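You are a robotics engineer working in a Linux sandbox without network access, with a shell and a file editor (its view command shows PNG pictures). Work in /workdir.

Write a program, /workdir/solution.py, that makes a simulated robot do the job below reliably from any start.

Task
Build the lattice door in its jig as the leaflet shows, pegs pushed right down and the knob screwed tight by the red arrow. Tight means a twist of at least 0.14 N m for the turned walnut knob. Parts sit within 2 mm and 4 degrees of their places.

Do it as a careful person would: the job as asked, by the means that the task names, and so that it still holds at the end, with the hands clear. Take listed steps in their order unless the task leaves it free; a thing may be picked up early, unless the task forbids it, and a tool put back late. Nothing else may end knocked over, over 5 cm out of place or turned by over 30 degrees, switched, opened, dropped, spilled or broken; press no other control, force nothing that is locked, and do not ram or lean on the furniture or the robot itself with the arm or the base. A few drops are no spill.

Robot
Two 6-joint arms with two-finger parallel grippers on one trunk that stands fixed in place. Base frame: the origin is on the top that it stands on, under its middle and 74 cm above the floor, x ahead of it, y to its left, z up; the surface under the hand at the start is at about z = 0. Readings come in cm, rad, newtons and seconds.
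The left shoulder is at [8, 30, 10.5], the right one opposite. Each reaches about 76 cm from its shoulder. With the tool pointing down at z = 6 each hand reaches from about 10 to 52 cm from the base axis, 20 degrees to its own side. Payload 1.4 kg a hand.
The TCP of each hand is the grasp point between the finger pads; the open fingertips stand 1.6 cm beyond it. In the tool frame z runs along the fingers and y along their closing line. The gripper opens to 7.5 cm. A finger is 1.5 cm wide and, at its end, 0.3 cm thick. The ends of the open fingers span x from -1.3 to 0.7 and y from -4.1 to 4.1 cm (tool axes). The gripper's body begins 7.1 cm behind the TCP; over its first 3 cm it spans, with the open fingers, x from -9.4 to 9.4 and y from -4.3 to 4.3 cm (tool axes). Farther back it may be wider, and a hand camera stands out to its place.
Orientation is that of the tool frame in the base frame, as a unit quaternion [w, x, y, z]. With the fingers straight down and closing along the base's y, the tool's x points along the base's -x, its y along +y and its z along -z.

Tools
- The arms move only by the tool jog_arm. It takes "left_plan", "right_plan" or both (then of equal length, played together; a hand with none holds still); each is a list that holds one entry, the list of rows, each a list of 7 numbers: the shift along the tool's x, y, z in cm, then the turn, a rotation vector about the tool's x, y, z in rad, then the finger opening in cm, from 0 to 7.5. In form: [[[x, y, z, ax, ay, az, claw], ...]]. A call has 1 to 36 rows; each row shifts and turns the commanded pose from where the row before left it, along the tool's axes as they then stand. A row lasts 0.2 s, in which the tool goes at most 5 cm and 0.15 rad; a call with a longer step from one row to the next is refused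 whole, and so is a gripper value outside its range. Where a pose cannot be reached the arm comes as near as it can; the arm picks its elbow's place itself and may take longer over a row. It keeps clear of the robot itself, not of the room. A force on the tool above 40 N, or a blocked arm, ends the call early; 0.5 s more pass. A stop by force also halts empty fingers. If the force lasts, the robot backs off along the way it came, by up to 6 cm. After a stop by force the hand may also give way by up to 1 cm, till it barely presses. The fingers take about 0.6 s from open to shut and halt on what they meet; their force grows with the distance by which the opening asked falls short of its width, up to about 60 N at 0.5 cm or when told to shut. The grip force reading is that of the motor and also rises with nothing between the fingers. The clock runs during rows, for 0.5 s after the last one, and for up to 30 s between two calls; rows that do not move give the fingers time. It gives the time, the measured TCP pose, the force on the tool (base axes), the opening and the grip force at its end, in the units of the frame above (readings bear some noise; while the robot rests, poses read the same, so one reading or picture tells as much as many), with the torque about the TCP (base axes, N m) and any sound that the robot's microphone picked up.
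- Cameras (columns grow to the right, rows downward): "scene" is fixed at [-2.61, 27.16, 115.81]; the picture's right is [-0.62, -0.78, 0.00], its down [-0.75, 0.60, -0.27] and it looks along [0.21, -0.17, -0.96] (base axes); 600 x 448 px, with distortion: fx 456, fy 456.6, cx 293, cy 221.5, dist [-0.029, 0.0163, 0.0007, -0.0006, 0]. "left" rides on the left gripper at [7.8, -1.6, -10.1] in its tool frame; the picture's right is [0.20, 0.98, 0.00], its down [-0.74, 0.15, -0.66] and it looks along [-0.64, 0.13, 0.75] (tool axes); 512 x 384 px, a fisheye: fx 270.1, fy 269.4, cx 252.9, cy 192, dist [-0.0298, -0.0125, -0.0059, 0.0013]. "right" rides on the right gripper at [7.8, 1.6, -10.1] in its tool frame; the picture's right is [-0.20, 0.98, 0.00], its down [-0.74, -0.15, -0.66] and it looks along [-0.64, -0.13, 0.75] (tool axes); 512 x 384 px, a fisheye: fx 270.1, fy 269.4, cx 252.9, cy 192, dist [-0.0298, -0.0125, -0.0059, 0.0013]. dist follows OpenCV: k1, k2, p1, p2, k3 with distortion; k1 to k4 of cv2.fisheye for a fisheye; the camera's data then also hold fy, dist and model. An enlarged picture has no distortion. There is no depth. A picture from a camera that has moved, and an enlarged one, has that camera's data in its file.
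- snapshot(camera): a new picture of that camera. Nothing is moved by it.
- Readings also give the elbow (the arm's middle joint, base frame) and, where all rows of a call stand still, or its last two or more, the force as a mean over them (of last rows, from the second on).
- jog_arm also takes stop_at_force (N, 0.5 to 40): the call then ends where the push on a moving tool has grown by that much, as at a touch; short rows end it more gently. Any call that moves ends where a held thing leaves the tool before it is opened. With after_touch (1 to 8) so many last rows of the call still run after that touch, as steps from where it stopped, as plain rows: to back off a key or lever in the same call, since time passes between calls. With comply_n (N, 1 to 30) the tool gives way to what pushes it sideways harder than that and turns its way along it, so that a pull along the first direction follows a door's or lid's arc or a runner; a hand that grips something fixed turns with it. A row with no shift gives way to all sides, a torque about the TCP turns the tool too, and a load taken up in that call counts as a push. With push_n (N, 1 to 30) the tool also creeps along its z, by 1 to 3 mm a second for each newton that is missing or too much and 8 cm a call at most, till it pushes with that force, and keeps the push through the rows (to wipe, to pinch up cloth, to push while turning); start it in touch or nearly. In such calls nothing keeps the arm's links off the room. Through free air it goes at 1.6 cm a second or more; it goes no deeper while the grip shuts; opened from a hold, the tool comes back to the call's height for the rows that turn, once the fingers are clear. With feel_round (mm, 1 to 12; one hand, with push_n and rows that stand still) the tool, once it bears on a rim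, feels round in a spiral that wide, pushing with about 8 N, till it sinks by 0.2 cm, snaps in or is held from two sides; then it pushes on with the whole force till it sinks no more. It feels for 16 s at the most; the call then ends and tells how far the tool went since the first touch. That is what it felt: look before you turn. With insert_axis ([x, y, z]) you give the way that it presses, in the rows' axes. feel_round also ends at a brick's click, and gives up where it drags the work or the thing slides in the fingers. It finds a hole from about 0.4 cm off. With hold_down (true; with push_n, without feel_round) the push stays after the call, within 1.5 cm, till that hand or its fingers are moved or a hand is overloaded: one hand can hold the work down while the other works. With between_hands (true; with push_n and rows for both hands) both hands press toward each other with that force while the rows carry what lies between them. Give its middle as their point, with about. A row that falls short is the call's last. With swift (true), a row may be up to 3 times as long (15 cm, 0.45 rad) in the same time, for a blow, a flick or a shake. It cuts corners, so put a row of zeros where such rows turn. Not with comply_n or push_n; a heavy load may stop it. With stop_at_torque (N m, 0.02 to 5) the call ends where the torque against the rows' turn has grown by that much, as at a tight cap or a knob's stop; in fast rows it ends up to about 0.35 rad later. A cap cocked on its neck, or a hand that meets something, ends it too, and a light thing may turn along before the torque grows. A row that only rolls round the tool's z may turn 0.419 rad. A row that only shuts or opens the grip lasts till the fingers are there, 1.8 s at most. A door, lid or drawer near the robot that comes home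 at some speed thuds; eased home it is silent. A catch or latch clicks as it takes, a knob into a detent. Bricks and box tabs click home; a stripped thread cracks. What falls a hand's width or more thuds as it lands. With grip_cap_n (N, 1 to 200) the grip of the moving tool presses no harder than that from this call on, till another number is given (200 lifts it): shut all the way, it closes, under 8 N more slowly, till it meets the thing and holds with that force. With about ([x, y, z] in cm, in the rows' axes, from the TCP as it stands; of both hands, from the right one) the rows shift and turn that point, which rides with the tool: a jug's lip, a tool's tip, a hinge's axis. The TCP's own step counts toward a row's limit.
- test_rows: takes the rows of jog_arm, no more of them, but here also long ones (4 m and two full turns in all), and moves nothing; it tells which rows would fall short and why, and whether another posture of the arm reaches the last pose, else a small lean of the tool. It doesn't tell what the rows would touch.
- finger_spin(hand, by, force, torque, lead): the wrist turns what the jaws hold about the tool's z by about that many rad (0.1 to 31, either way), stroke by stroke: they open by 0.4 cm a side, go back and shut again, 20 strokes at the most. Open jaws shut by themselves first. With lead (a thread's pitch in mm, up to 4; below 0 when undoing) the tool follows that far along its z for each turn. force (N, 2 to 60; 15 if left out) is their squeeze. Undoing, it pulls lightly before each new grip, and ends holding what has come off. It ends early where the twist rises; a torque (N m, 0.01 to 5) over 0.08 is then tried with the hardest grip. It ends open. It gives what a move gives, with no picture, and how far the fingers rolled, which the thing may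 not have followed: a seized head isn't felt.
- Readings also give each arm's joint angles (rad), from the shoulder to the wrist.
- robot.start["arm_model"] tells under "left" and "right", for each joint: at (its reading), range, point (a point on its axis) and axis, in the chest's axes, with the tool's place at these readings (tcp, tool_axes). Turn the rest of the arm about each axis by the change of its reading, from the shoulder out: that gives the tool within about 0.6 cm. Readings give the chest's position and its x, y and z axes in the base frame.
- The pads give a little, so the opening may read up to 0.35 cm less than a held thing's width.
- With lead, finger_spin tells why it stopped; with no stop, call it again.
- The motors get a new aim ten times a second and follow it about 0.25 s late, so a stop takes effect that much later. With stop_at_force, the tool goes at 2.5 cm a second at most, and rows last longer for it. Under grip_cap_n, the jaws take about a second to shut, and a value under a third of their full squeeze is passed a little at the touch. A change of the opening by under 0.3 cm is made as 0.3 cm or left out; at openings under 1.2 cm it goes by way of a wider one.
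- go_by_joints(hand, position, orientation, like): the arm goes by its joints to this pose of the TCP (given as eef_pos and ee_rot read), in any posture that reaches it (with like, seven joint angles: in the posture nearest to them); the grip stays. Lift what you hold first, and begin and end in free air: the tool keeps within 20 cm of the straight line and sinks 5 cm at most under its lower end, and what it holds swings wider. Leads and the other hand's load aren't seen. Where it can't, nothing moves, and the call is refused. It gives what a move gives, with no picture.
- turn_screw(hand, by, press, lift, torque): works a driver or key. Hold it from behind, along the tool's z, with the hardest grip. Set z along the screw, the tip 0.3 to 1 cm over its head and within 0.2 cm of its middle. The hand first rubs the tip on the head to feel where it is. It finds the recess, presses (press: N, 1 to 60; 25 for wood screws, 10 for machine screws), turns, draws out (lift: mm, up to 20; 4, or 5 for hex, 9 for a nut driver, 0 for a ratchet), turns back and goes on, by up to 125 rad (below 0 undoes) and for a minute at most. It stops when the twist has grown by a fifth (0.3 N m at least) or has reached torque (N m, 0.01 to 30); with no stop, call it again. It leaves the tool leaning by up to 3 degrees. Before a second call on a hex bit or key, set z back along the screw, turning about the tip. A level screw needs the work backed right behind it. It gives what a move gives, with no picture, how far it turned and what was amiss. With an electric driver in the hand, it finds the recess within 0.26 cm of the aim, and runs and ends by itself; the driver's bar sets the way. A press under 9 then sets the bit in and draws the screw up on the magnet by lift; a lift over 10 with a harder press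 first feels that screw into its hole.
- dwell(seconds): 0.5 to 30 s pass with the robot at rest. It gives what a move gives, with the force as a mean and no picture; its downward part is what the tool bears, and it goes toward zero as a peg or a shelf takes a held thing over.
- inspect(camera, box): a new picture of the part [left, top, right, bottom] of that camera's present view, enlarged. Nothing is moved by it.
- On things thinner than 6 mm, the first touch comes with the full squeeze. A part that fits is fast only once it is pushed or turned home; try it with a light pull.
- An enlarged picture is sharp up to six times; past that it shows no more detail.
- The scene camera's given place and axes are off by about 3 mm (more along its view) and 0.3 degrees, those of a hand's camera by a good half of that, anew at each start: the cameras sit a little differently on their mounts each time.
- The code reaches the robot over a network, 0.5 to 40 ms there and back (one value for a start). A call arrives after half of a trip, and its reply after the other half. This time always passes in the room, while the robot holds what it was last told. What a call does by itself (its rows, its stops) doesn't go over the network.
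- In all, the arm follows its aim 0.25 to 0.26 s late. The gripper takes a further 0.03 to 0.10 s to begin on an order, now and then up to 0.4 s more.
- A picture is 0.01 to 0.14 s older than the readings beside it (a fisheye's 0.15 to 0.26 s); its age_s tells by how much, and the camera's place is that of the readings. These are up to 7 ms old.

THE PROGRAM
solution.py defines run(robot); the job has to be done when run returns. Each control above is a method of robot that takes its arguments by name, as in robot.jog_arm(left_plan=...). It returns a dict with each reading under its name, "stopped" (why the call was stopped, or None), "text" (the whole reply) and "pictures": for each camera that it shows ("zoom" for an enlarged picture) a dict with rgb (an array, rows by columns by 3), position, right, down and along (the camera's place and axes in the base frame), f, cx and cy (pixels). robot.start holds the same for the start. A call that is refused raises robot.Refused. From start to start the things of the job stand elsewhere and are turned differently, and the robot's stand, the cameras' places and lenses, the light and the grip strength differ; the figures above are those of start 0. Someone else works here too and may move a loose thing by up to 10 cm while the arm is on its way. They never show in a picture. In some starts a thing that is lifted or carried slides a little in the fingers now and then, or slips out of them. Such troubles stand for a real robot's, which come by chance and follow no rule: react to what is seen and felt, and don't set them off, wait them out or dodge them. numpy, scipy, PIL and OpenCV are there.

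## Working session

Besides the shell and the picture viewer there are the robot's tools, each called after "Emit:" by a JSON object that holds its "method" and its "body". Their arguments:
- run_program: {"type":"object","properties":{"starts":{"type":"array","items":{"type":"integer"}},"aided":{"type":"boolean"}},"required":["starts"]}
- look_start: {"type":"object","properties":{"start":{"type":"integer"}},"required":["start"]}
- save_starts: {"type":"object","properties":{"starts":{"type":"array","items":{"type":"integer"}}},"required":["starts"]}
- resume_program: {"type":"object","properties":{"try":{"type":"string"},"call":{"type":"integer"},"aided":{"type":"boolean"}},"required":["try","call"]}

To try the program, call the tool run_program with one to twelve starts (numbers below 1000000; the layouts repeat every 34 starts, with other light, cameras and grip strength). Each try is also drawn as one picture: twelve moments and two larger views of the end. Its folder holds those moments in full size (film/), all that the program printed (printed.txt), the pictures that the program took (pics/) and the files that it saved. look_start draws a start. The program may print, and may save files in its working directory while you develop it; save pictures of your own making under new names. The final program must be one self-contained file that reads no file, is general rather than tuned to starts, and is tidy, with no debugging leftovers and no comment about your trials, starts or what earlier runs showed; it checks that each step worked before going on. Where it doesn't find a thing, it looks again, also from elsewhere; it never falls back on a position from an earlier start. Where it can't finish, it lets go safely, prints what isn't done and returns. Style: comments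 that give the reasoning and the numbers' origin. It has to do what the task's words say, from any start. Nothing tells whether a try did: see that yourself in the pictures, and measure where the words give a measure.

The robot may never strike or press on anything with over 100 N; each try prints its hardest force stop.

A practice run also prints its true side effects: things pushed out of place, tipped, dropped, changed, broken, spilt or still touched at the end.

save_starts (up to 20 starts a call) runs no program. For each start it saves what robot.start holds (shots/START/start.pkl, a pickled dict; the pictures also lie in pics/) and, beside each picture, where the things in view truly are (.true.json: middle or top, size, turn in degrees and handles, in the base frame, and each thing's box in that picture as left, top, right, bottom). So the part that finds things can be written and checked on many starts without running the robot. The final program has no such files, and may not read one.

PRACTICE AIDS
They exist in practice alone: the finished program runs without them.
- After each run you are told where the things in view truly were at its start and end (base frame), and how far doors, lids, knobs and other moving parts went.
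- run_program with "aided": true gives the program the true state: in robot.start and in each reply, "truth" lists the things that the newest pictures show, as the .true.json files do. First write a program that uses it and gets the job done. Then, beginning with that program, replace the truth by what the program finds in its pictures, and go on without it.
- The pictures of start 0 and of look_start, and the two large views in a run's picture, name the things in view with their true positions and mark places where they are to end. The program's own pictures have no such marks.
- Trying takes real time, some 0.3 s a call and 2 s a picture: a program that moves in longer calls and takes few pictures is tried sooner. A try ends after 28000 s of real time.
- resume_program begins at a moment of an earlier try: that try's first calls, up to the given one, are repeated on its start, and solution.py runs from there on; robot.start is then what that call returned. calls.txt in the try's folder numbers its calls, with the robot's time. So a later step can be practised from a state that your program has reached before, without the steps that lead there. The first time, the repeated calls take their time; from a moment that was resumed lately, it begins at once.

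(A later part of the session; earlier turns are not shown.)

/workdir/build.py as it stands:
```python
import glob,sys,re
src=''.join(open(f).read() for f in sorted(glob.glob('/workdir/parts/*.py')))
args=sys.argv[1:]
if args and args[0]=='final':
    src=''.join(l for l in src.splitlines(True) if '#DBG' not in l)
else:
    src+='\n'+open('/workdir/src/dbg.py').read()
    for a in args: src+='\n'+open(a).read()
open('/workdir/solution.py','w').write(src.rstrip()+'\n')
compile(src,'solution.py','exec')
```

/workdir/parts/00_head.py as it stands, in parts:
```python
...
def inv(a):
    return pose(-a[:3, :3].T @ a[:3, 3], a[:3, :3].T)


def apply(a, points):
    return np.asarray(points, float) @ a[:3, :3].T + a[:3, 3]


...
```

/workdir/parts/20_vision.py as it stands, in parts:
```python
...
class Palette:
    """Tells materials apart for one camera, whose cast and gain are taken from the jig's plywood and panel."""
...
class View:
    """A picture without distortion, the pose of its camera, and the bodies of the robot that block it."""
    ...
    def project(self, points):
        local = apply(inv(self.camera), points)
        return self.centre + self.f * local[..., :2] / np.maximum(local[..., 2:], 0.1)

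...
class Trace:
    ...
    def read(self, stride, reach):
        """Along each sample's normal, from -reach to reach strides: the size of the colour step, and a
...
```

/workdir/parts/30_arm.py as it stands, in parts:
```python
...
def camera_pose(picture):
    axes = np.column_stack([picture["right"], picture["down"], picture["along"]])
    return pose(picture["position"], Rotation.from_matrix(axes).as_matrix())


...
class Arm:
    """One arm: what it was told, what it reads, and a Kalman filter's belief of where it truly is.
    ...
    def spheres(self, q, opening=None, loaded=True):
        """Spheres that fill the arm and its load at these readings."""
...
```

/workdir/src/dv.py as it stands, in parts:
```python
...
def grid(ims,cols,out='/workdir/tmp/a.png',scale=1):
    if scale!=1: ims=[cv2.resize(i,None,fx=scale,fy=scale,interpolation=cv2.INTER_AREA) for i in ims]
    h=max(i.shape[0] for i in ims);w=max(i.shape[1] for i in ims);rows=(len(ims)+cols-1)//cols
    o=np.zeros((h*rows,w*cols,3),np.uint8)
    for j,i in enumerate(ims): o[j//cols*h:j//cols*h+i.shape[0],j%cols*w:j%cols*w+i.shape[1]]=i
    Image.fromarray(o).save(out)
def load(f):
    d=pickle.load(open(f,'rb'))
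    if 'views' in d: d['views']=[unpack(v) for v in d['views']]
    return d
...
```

Emit:
{"method": "run_program", "body": {"starts": [0,1]}}

```text
start 0: the program ran to its end; ended at 293 s after 218 calls; force stops 0; side effects: none; picture: runs/016_start0/film.png
truly, at the start (base frame, cm): studded cherry stile middle [29.1, 36.9, 1.2], turned 4.0 degrees; cherry door rail middle [26.5, 51.0, 0.8], turned -175.0 degrees; plain cherry stile middle [36.3, 42.4, 0.8], turned -180.0 degrees; cherry door rail middle [26.8, 62.9, 0.8], turned -19.0 degrees; long lattice bar middle [49.7, 3.9, 0.6], turned -101.0 degrees; long lattice bar middle [33.5, -5.5, 1.5], turned 0.0 degrees; short lattice bar middle [33.5, -8.5, 1.5], turned 0.0 degrees; short lattice bar middle [14.1, -26.5, 0.6], turned 97.0 degrees; short lattice bar middle [33.5, -14.5, 1.5], turned 0.0 degrees; pointed walnut brace middle [45.6, -33.4, 0.6], turned -42.0 degrees; walnut peg middle [27.8, -22.0, 2.3], turned 179.0 degrees; pointed walnut brace middle [60.0, -17.2, 0.6], turned -79.0 degrees; walnut peg middle [27.7, -37.5, 1.4], turned -71.0 degrees; pointed walnut brace middle [46.6, -17.0, 0.2], turned 117.0 degrees; walnut peg middle [39.1, -26.5, 2.3], turned -90.0 degrees; pointed walnut brace middle [20.6, -34.0, 0.6], turned -42.0 degrees
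truly, at the end (base frame, cm): studded cherry stile middle [29.4, 37.1, 1.2], turned 4.0 degrees; cherry door rail middle [26.5, 51.0, 0.8], turned -175.0 degrees; plain cherry stile middle [36.3, 42.4, 0.8], turned -180.0 degrees; cherry door rail middle [26.8, 62.9, 0.8], turned -19.0 degrees; long lattice bar middle [49.7, 3.9, 0.6], turned -101.0 degrees; long lattice bar middle [33.5, -5.5, 1.5], turned 0.0 degrees; short lattice bar middle [34.3, -8.5, 1.5], turned 0.0 degrees; short lattice bar middle [14.1, -26.5, 0.6], turned 97.0 degrees; short lattice bar middle [33.5, -14.5, 1.5], turned 0.0 degrees; pointed walnut brace middle [45.6, -33.4, 0.6], turned -42.0 degrees; walnut peg middle [27.8, -22.0, 2.3], turned 178.0 degrees; pointed walnut brace middle [60.0, -17.2, 0.6], turned -79.0 degrees; walnut peg middle [27.7, -37.5, 1.4], turned -71.0 degrees; pointed walnut brace middle [46.6, -17.0, 0.2], turned 117.0 degrees; walnut peg middle [39.1, -26.5, 2.3], turned -90.0 degrees; pointed walnut brace middle [20.5, -33.9, 0.6], turned -42.0 degrees

start 1: the program crashed; ended at 191 s after 109 calls; force stops 0; side effects: none; picture: runs/016_start1/film.png
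truly, at the start (base frame, cm): studded cherry stile middle [33.9, 31.1, 1.2], turned -1.0 degrees; cherry door rail middle [35.8, 44.0, 0.8], turned 176.0 degrees; plain cherry stile middle [34.1, 36.9, 0.8], turned -7.0 degrees; cherry door rail middle [22.6, 57.8, 0.8], turned 65.0 degrees; long lattice bar middle [58.0, -19.5, 0.6], turned -112.0 degrees; long lattice bar middle [14.1, -3.2, 0.6], turned -62.0 degrees; short lattice bar middle [30.2, -39.7, 1.1], turned -82.0 degrees; short lattice bar middle [33.5, -16.5, 1.5], turned 0.0 degrees; short lattice bar middle [44.2, -15.2, 1.5], turned 84.0 degrees; pointed walnut brace middle [29.3, -13.6, 1.5], turned -180.0 degrees; walnut peg middle [33.1, -26.9, 2.3], turned -8.0 degrees; pointed walnut brace middle [28.3, -27.3, 1.5], turned 0.0 degrees; walnut peg middle [35.8, -31.5, 2.3], turned -90.0 degrees; pointed walnut brace middle [35.0, -21.3, 1.5], turned 178.0 degrees; walnut peg middle [50.9, -36.1, 1.4], turned -74.0 degrees; pointed walnut brace middle [18.8, -41.4, 0.6], turned 144.0 degrees
truly, at the end (base frame, cm): studded cherry stile middle [33.9, 31.1, 1.2], turned -1.0 degrees; cherry door rail middle [35.8, 44.0, 0.8], turned 176.0 degrees; plain cherry stile middle [34.1, 36.9, 0.8], turned -7.0 degrees; cherry door rail middle [22.6, 57.8, 0.8], turned 65.0 degrees; long lattice bar middle [58.0, -19.5, 0.6], turned -112.0 degrees; long lattice bar middle [14.1, -3.2, 0.6], turned -62.0 degrees; short lattice bar middle [30.2, -39.7, 1.1], turned -82.0 degrees; short lattice bar middle [33.5, -16.5, 1.5], turned 0.0 degrees; short lattice bar middle [44.2, -15.2, 1.5], turned 84.0 degrees; pointed walnut brace middle [29.3, -13.6, 1.5], turned -180.0 degrees; walnut peg middle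 [33.1, -26.9, 2.3], turned -8.0 degrees; pointed walnut brace middle [28.3, -27.3, 1.5], turned 0.0 degrees; walnut peg middle [35.8, -31.5, 2.3], turned -90.0 degrees; pointed walnut brace middle [35.0, -21.3, 1.5], turned 178.0 degrees; walnut peg middle [50.9, -36.1, 1.4], turned -74.0 degrees; pointed walnut brace middle [18.8, -41.4, 0.6], turned 144.0 degrees
Traceback (most recent call last):
  File "solution.py", line 1594, in run
    bench.travel(arm,shifted(tool,3*Z))
    ~~~~~~~~~~~~^^^^^^^^^^^^^^^^^^^^^^^
  File "solution.py", line 1016, in travel
    if arm.swing(self.route(arm, inverse(arm.base, arm.aim_for(goal)), self.room(arm))):
                                                   ~~~~~~~~~~~^^^^^^
  File "solution.py", line 758, in aim_for
    raise Trouble(f"the {self.name} hand cannot reach its goal")
<run_path>.Trouble: the right hand cannot reach its goal
```

```bash
cd /workdir; sed -n '/seeds/,$p' runs/016_start0/log.txt | grep -v ' id \| long$' | cut -c1-330; echo; sed -n '/seeds/,$p' runs/016_start1/log.txt | grep -v ' id \| long$' | cut -c1-400; cat mont.py
```

```text
  45 22 seeds
  77   STOP left stopped in row 8 (left hand): the arm was blocked (forearm on something outside); the commanded pose is now the measured one
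  80 [2, 0, 2, 4, 1, 4, 4, 1] kno+z(25,-26,1.9) peg+z(26,-22,2.2) sho-z(32,-14,1.2) lon-z(32,-8,1.6) lon-z(33,-5,1.6) lon-z(13,-28,0.4) bra+z(18,-33,0.4) peg+z(26,-37,1.3) peg+z(38,-27,3.1) peg+z(40,-21,2.1) bra+y(45,-17,-0.2) bra+z(59,-18,-0.1) bra+z(44,-34,0.1) lon+z(50,3,0.7) stu+z(30,37,0.8) stu+z(37,42,0.7) rai+z(28,51,0.8)
  81 CHECKPOINT 112 surveyed
  83 loc 0.6023561362650748 [ 0.085 -0.071  0.024]
  84 loc 0.5716485323660029 [-0.005 -0.047  0.016]
  85 0.6 [0.189 0.158 0.538] [-0.127 -0.444 -0.33 ] [-1.8, 0.4, -0.3]
  85 0.4 [0.17  0.161 0.298] [-0.128 -0.444 -0.333] [-0.7, -0.1, 0.0]
  85 0.2 [0.201 0.135 0.157] [-0.13  -0.442 -0.342] [0.6, -0.5, 0.0]
  85 -0.0 [0.206 0.158 0.08 ] [-0.154 -0.542 -0.324] [1.0, -1.9, 3.3]
  86 -0.2 [0.206 0.156 0.071] [-0.158 -0.545 -0.429] [1.1, -0.1, 4.6]
  86 -0.4 [0.206 0.155 0.052] [-0.159 -0.549 -0.429] [1.0, -0.4, 7.0]
  86 -0.6 [0.206 0.155 0.052] [-0.159 -0.549 -0.429] [1.2, -0.5, 5.2]
  86 -0.8 [0.206 0.155 0.043] [-0.159 -0.55  -0.429] [1.5, -0.9, 8.6]
  87 -1.0 [0.197 0.157 0.004] [-0.16  -0.553 -0.431] [2.6, -0.7, 10.6]
  87 -1.2 [ 0.197  0.157 -0.006] [-0.161 -0.554 -0.431] [1.8, -0.4, 12.0]
  87 -1.0 [0.196 0.157 0.004] [-0.16  -0.55  -0.431] [1.5, -1.3, 9.8]
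  88 -0.6 [0.194 0.16  0.032] [-0.154 -0.539 -0.325] [1.9, 0.0, 5.8]
  88 -0.2 [0.19  0.167 0.05 ] [-0.155 -0.531 -0.425] [0.6, -1.2, 3.6]
  88 0.2 [0.165 0.188 0.083] [-0.145 -0.505 -0.312] [-0.2, -0.2, 0.1]
  88 0.6 [0.087 0.204 0.324] [-0.029 -0.075 -0.319] [-1.3, 0.2, 0.1]
  89 studded stile left [29.651 37.135  0.776] 0.05000000000000007
  90   sight 0.76 312 [ 0.253  0.067  0.014  0.582 -0.28   0.036] arm [-0.015 -0.012  0.015]
  91   sight 0.69 293 [ 0.023 -0.013 -0.009  0.172 -0.014 -0.149] arm [-0.023  0.005  0.047]
  92   grasp miss [ 0.016  0.058  0.063 -0.263  0.033  0.075] sag [-0.065 -0.271  0.239] [-0.1, -0.3, 0.3]
  93   width 2.51 2.6 59.5
  94   hold 0.60 211 [ 0.073 -0.006 -0.04   0.175 -0.079 -0.269] sd [0.002 0.002 0.006 0.1   0.061 0.022]
  95   hold 0.60 211 [-0.022  0.001  0.017  0.034 -0.068  0.083] sd [0.002 0.002 0.006 0.101 0.059 0.022]
  96 put [ 0.177  0.218  0.178  0.267 -0.588  0.137]
  98   sight 0.72 318 [ 0.149  0.222  0.005  0.117 -0.04   0.156] arm [-0.03  -0.038 -0.029]
  98 long bar right [32.402 -8.323  1.597] 0.050000000000000114
 100   sight 0.59 117 [0.387 0.055 0.359 0.679 0.006 0.03 ] arm [0.016 0.028 0.24 ]
 101   sight 0.41 160 [ 0.428  0.052 -0.049  0.529  0.382  0.087] arm [0.278 0.034 0.063]
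 104   grasp miss [-0.115 -0.025 -0.272  0.13  -0.429  0.02 ] sag [-0.576  0.206 -1.014] [2.0, -0.2, 6.5]
 104   width 0.41 0.5 60.1
 106   hold 0.35 184 [ 0.339 -0.022 -0.076 -0.382  0.94  -0.02 ] sd [0.041 0.01  0.06  0.171 0.882 0.144]
 107   hold 0.34 178 [ 0.451 -0.027 -0.012 -0.025  0.149 -0.001] sd [0.041 0.01  0.064 0.169 0.965 0.15 ]
 108 put [ 0.003 -0.    -0.245 -0.306 -0.075  0.184]
 110   sight 0.47 185 [ 0.775  0.049 -0.081  0.116 -0.04   0.379] arm [0.194 0.015 0.029]
 110 brace right [ 18.497 -33.276   0.397] 1.6
 111   sight 0.43 73 [-0.739 -0.143 -0.079  0.851 -0.437  0.015] arm [-0.106  0.058  0.112]
 112   sight 0.50 89 [ 0.026 -0.052  0.026  0.598  0.28   0.275] arm [-0.059 -0.025 -0.182]
 112   grasp miss [ 0.086 -0.014 -0.045  0.167  0.014  0.262] sag [ 0.014 -0.011 -0.006] [0.6, -0.6, 1.6]
 113   width 0.3 0.4 60.0
 114   hold 0.63 32 [-0.101 -0.052  0.217 -0.49  -0.28  -0.363] sd [0.033 0.012 0.073 0.175 0.335 0.197]
 115   hold 0.62 30 [-0.091 -0.018  0.148 -0.062  0.215  0.082] sd [0.035 0.012 0.074 0.176 0.353 0.217]
 115 put [ 0.057  0.012  0.132  0.056  0.289 -0.145]
 117   sight 0.52 66 [ 0.049  0.041 -0.355 -0.414  0.159 -0.25 ] arm [ 0.03  -0.026  0.095]
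 117 peg right [ 26.448 -21.78    2.162] 3.3306690738754696e-16
 118   sight 0.71 58 [  0.293  -0.216   0.078   0.07   -0.522 -12.957] arm [-0.014 -0.019 -0.087]
 119   sight 0.72 58 [ 0.021 -0.025 -0.003  0.248  0.005 -4.445] arm [-0.02  -0.002 -0.006]
 119   grasp miss [ 0.071  0.028 -0.053 -0.116  0.185  0.18 ] sag [ 0.086 -0.058  0.016] [-2.9, -1.2, 0.0]
 120   width 0.67 0.8 60.0
 121   hold 0.76 18 [ 0.072  0.003 -0.09  -0.086 -0.313 -0.028] sd [0.049 0.013 0.066 0.183 0.372 0.686]
 122   hold 0.77 18 [ 0.028  0.01  -0.009  0.085 -0.156 -0.008] sd [0.048 0.012 0.066 0.189 0.368 0.686]
 122 put [ 0.007 -0.01   0.198 -0.057 -0.105 -0.203]
 124   sight 0.68 58 [-0.025 -0.048  0.036 -0.013 -0.192  0.665] arm [-0.013  0.003 -0.058]
 124 knob right [ 24.52  -25.918   1.918] 3.3306690738754696e-16
 125   sight 0.71 58 [ 0.013 -0.329  0.011 -0.496 -0.507 -4.023] arm [-0.014 -0.007 -0.077]
 126   sight 0.71 61 [ 0.078 -0.029  0.007 -0.068 -0.142 -1.788] arm [-0.013 -0.058 -0.035]
 126   grasp miss [-0.023  0.033 -0.054 -0.039 -0.154  0.201] sag [-0.022 -0.034  0.034] [0.9, 0.7, 1.0]
 127   width 2.65 2.8 60.1
 128   hold 0.68 55 [-0.039  0.035 -0.077 -0.25  -0.124 -0.821] sd [0.004 0.002 0.005 0.08  0.078 0.407]
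 129   hold 0.71 55 [-0.002 -0.036 -0.005  0.091 -0.005 -0.864] sd [0.004 0.002 0.005 0.081 0.082 0.404]
 129 put [ 0.072  0.115  0.1   -0.113  0.026 -0.167]
 131   sight 0.72 58 [ 0.064  0.101  0.007 -0.309  0.144 -1.997] arm [ 0.009 -0.011 -0.111]

  41 23 seeds
  72   STOP left stopped in row 14 (left hand): the arm was blocked; the commanded pose is now the measured one
  76 [0, 2, 2, 2, 3, 4, 3, 1] bra+z(29,-27,1.3) peg+z(34,-26,2.3) peg+z(37,-31,2.2) sho+z(31,-39,0.8) bra+z(20,-41,0.7) kno-x(16,-30,1.4) bra+z(36,-21,1.1) sho+z(34,-16,1.2) bra+z(30,-13,1.3) sho-z(45,-14,1.4) lon+z(59,-19,0.2) peg+z(52,-35,1.2) lon+z(15,-3,0.7) pla+z(34,32,0.7) pla+z(34,38,0.7) rai+z(36,45,0.8) rai+z(22,58,0.9)
  77 CHECKPOINT 109 surveyed
import sys
from PIL import Image, ImageDraw
def mont(files,out,cols=3,scale=1.0):
    ims=[Image.open(f).convert('RGB') for f in files]
    if scale!=1: ims=[i.resize((int(i.width*scale),int(i.height*scale)),Image.LANCZOS) for i in ims]
    w=max(i.width for i in ims);h=max(i.height for i in ims)
    rows=(len(ims)+cols-1)//cols
    im=Image.new('RGB',(w*cols,h*rows))
    d=ImageDraw.Draw(im)
    for j,i in enumerate(ims):
        im.paste(i,((j%cols)*w,(j//cols)*h)); d.text(((j%cols)*w+3,(j//cols)*h+3),files[j].split('/')[-1],fill=(255,255,0))
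    im.save(out)
if __name__=='__main__':
    mont(sys.argv[4:],sys.argv[1],int(sys.argv[2]),float(sys.argv[3]))
```

```bash
cd /workdir; grep -B6 -A6 STOP runs/016_start0/log.txt | cut -c1-200; grep -B3 -A4 STOP runs/016_start1/log.txt | cut -c1-200; grep 'leaflet\|tray' runs/016_start*/log.txt; ls runs/016_start0 runs/016_start0/film | head -30; sed -n 100,113p runs/016_start0/calls.txt; ls runs/016_start0/pics | tail -5
```

```text
  71 5 [29.612 37.091  0.6  ] 3 deg, 24.8 long
  72   id [('studded', 743, 0.84), ('plain s', 733, 0.85), ('plain s', 659, 0.79), ('studded', 654, 0.77)] 16
  73 5 [37.31 42.5   0.6 ] 178 deg, 24.8 long
  73   id [('studded', 718, 0.8), ('plain s', 714, 0.81), ('plain s', 629, 0.75), ('studded', 627, 0.73)] 16
  74 5 [27.707 51.252  0.6  ] 3 deg, 20.6 long
  76   id [('rail', 836, 0.83), ('rail', 773, 0.78), ('studded', 635, 0.75), ('plain s', 635, 0.75)] 56
  77   STOP left stopped in row 8 (left hand): the arm was blocked (forearm on something outside); the commanded pose is now the measured one
  78 5 [28.423 63.67   0.6  ] 159 deg, 20.8 long
  80   id [('rail', 963, 0.78), ('rail', 899, 0.71), ('studded', 752, 0.64), ('plain s', 752, 0.64)] 56
  80 [2, 0, 2, 4, 1, 4, 4, 1] kno+z(25,-26,1.9) peg+z(26,-22,2.2) sho-z(32,-14,1.2) lon-z(32,-8,1.6) lon-z(33,-5,1.6) lon-z(13,-28,0.4) bra+z(18,-33,0.4) peg+z(26,-37,1.3) peg+z(38,-27,3.1) peg+z(40,-
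  81 CHECKPOINT 112 surveyed
  83 loc 0.6023561362650748 [ 0.085 -0.071  0.024]
  84 loc 0.5716485323660029 [-0.005 -0.047  0.016]
  67   id [('plain s', 662, 0.78), ('studded', 654, 0.76), ('plain s', 586, 0.7), ('studded', 577, 0.69)] 16
  68 5 [35.604 44.916  0.6  ] 177 deg, 20.6 long
  69   id [('rail', 798, 0.87), ('rail', 744, 0.82), ('studded', 606, 0.73), ('plain s', 606, 0.73)] 56
  72   STOP left stopped in row 14 (left hand): the arm was blocked; the commanded pose is now the measured one
  73 5 [21.998 58.461  0.6  ] 66 deg, 20.7 long
  75   id [('rail', 655, 0.83), ('rail', 602, 0.8), ('studded', 499, 0.74), ('plain s', 499, 0.74)] 56
  76 [0, 2, 2, 2, 3, 4, 3, 1] bra+z(29,-27,1.3) peg+z(34,-26,2.3) peg+z(37,-31,2.2) sho+z(31,-39,0.8) bra+z(20,-41,0.7) kno-x(16,-30,1.4) bra+z(36,-21,1.1) sho+z(34,-16,1.2) bra+z(30,-13,1.3) sho-z(45
  77 CHECKPOINT 109 surveyed
runs/016_start0/log.txt:  43 tray [0.45, 0.2] [ -0.68  -31.444   0.037   0.105   0.08    0.506]
runs/016_start0/log.txt:  44 leaflet [23.6 10.8  0. ] 21.99143031998616
runs/016_start1/log.txt:  40 tray [0.53, 0.3] [ -0.834 -31.891  -0.112  -0.586   0.541   0.229]
runs/016_start1/log.txt:  40 leaflet [21.2  4.   0. ] 21.83965973808557
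runs/016_start0:
calls.txt
cp_112.pkl
d0001_spot.jpg
d0002_spot.jpg
d0003_mount.jpg
d0004_spot.jpg
d0005_mount.jpg
d0006_id.jpg
d0007_id.jpg
d0008_id.jpg
d0009_id.jpg
d0010_id.jpg
d0011_id.jpg
d0012_id.jpg
d0013_id.jpg
d0014_id.jpg
d0015_id.jpg
d0016_id.jpg
d0017_id.jpg
d0018_id.jpg
d0019_id.jpg
d0020_id.jpg
d0021_id.jpg
d0022_id.jpg
d0023_id.jpg
d0024_sight.jpg
d0025_sight.jpg
d0026_hold.jpg
d0027_hold.jpg
100 171.6 s inspect
101 174.8 s jog_arm
102 174.8 s inspect
103 178.2 s jog_arm
104 178.2 s inspect
105 180.6 s jog_arm
106 180.6 s inspect
107 183.4 s jog_arm
108 183.4 s inspect
109 187.5 s jog_arm
110 189.3 s jog_arm
111 189.3 s inspect
112 194.9 s jog_arm
113 197.0 s jog_arm
244_zoom.png
245_zoom.json
245_zoom.png
249_zoom.json
249_zoom.png
```

View /workdir/runs/016_start1/film.png

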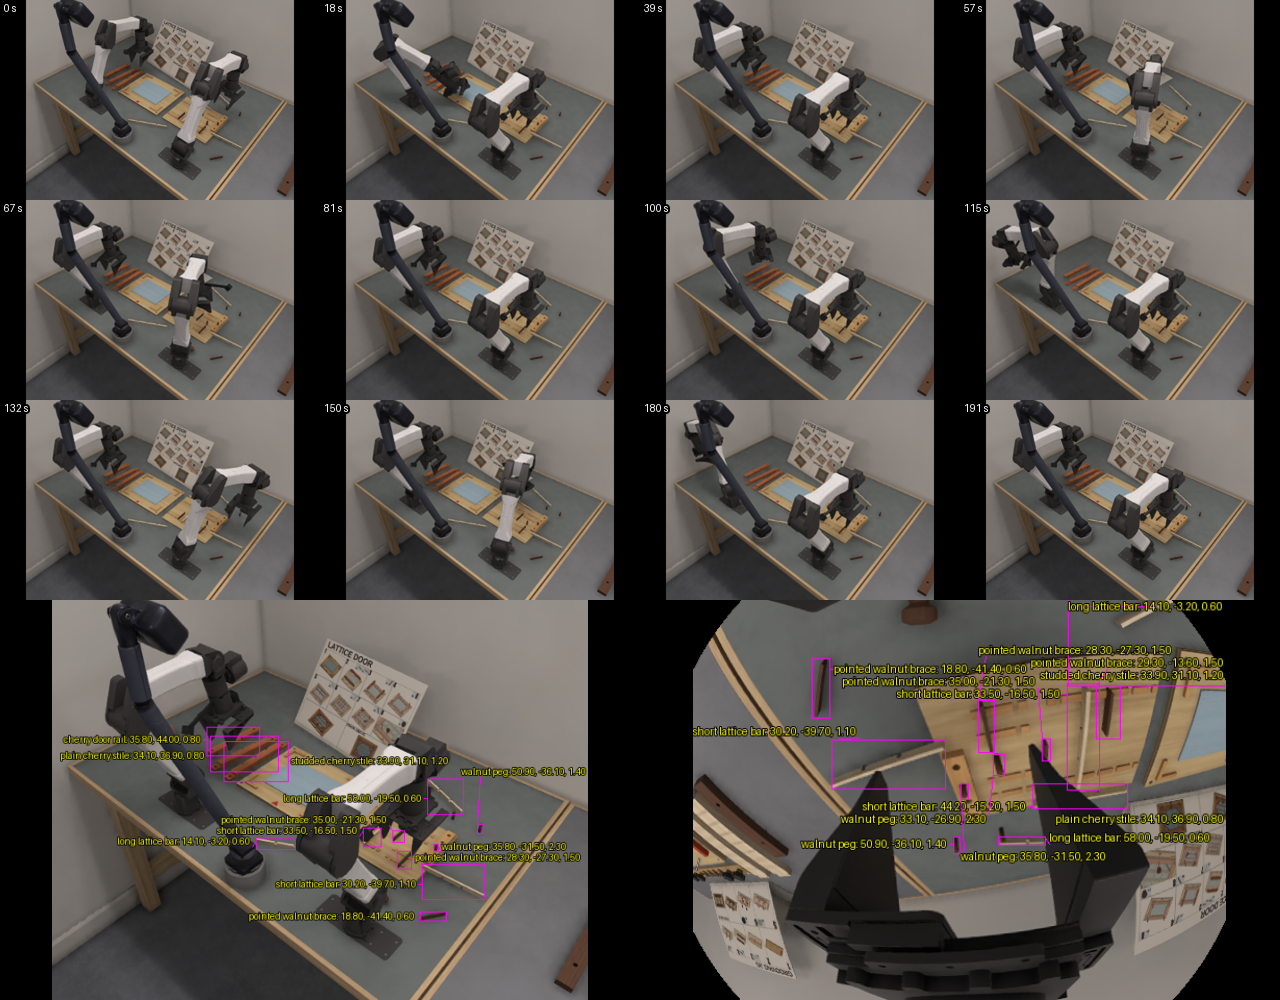

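```bash
cd /workdir; python3 mont.py tmp/a.png 3 0.7 $(for s in 1 2 3 4 11 22 25 7 9; do ls shots/$s/pics/000_scene.png; done); for s in 1 2 3 4 11 22 25 7 9; do python3 -c "
import json;d=json.load(open('shots/$s/pics/000_scene.json'));print($s,d['position'],d['along'])"; done
cat > src/e9.py <<'E'
def run(robot):
    print({k:v for k,v in robot.start.items() if k.startswith('left')})
E
python3 build.py src/e9.py
```

```text
1 [-52.81, -68.87, 98.06] [0.57, 0.5014, -0.6509]
2 [-50.69, -54.68, 115.92] [0.5273, 0.4436, -0.7247]
3 [-22.22, -85.0, 105.3] [0.3894, 0.6155, -0.6852]
4 [2.15, 16.56, 126.28] [0.1492, 0.013, -0.9887]
11 [-90.92, -99.13, 69.0] [0.7151, 0.6196, -0.3236]
22 [-7.89, -108.8, 55.15] [0.3626, 0.8662, -0.3438]
25 [-28.6, -94.46, 34.26] [0.6756, 0.6939, -0.2492]
7 [5.04, 40.21, 114.27] [0.1858, -0.2459, -0.9513]
9 [13.44, -103.83, 77.13] [0.1758, 0.6823, -0.7097]
```

View /workdir/tmp/a.png

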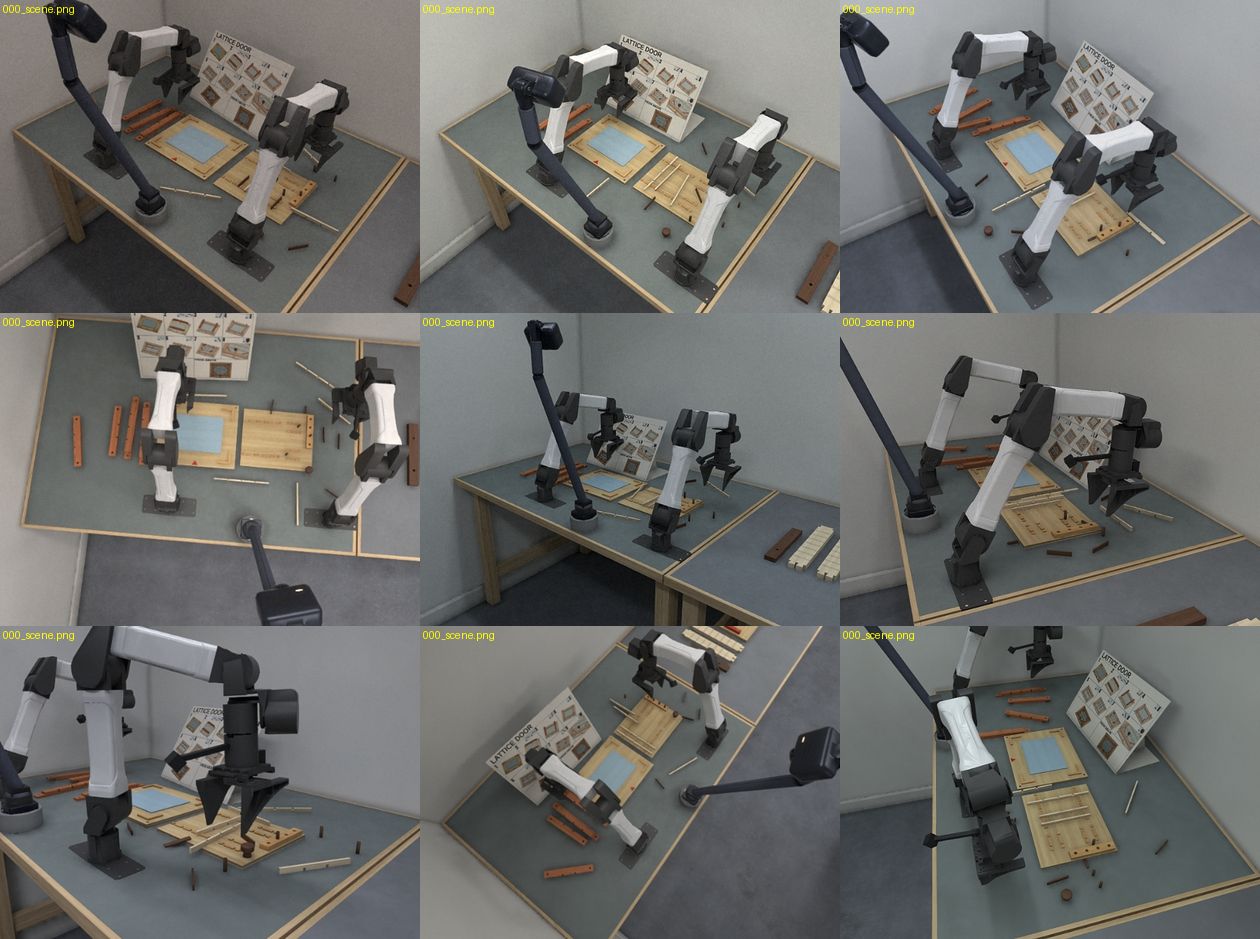

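Emit:
{"method": "resume_program", "body": {"try": "016_start0", "call": 109}}

```text
start 0: the program ran to its end; ended at 188 s after 0 calls; force stops 0; side effects: none; picture: runs/017_start0/film.png
truly, at the start (base frame, cm): studded cherry stile middle [29.1, 36.9, 1.2], turned 4.0 degrees; cherry door rail middle [26.5, 51.0, 0.8], turned -175.0 degrees; plain cherry stile middle [36.3, 42.4, 0.8], turned -180.0 degrees; cherry door rail middle [26.8, 62.9, 0.8], turned -19.0 degrees; long lattice bar middle [49.7, 3.9, 0.6], turned -101.0 degrees; long lattice bar middle [33.5, -5.5, 1.5], turned 0.0 degrees; short lattice bar middle [33.5, -8.5, 1.5], turned 0.0 degrees; short lattice bar middle [14.1, -26.5, 0.6], turned 97.0 degrees; short lattice bar middle [33.5, -14.5, 1.5], turned 0.0 degrees; pointed walnut brace middle [45.6, -33.4, 0.6], turned -42.0 degrees; walnut peg middle [27.8, -22.0, 2.3], turned 179.0 degrees; pointed walnut brace middle [60.0, -17.2, 0.6], turned -79.0 degrees; walnut peg middle [27.7, -37.5, 1.4], turned -71.0 degrees; pointed walnut brace middle [46.6, -17.0, 0.2], turned 117.0 degrees; walnut peg middle [39.1, -26.5, 2.3], turned -90.0 degrees; pointed walnut brace middle [20.6, -34.0, 0.6], turned -42.0 degrees
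truly, at the end (base frame, cm): studded cherry stile middle [29.1, 36.9, 1.2], turned 4.0 degrees; cherry door rail middle [26.5, 51.0, 0.8], turned -175.0 degrees; plain cherry stile middle [36.3, 42.4, 0.8], turned -180.0 degrees; cherry door rail middle [26.8, 62.9, 0.8], turned -19.0 degrees; long lattice bar middle [49.7, 3.9, 0.6], turned -101.0 degrees; long lattice bar middle [33.5, -5.5, 1.5], turned 0.0 degrees; short lattice bar middle [33.5, -8.5, 1.5], turned 0.0 degrees; short lattice bar middle [14.1, -26.5, 0.6], turned 97.0 degrees; short lattice bar middle [33.5, -14.5, 1.5], turned 0.0 degrees; pointed walnut brace middle [45.6, -33.4, 0.6], turned -42.0 degrees; walnut peg middle [27.8, -22.0, 2.3], turned 179.0 degrees; pointed walnut brace middle [60.0, -17.2, 0.6], turned -79.0 degrees; walnut peg middle [27.7, -37.5, 1.4], turned -71.0 degrees; pointed walnut brace middle [46.6, -17.0, 0.2], turned 117.0 degrees; walnut peg middle [39.1, -26.5, 2.3], turned -90.0 degrees; pointed walnut brace middle [20.6, -34.0, 0.6], turned -42.0 degrees
{'left_eef_pos': [20.7, 65.42, 13.8], 'left_ee_rot': [0.067, -0.699, 0.706, -0.094], 'left_wrist_force': [0.5, 0.3, 0.5], 'left_ft_torque': [-0.01, 0.02, 0.03], 'left_width': 7.5, 'left_finger_force': 0.0, 'left_joint angles': [-1.306, 0.606, 0.0, 1.004, 1.51, 1.34, 0.258], 'left_elbow': [10.5, 46.51, 32.21], "left joints allow a turn about the tool's z of": [2.443, -1.745]}
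```

```bash
cd /workdir; cat > src/t17.py <<'E'
exec(open('/workdir/src/dv.py').read())
ims=[]
for s in (22,25,3,9):
    st=pickle.load(open(f'shots/{s}/start.pkl','rb'))
    class R: start=st
    p=st['pictures']['scene'];v=View(p,camera_pose(p),Palette());k=1.5
    im=cv2.resize(np.clip(p['rgb']*1.6,0,255).astype(np.uint8),None,fx=k,fy=k,interpolation=cv2.INTER_CUBIC)
    for n in ('left','right'):
        a=Arm(R,n);S=a.spheres(a.q);S=S[S[:,3]>1.2]
        for c,r in zip(S[:,:3],S[:,3]):
            d=apply(inv(v.camera),c)[2];cv2.circle(im,tuple((v.project(c)*k).astype(int).tolist()),int(r*v.f/d*k),(0,255,0),1)
    ims.append(im)
grid(ims,2,scale=.8)
E
python3 src/t17.py
```

```text
(no output)
```

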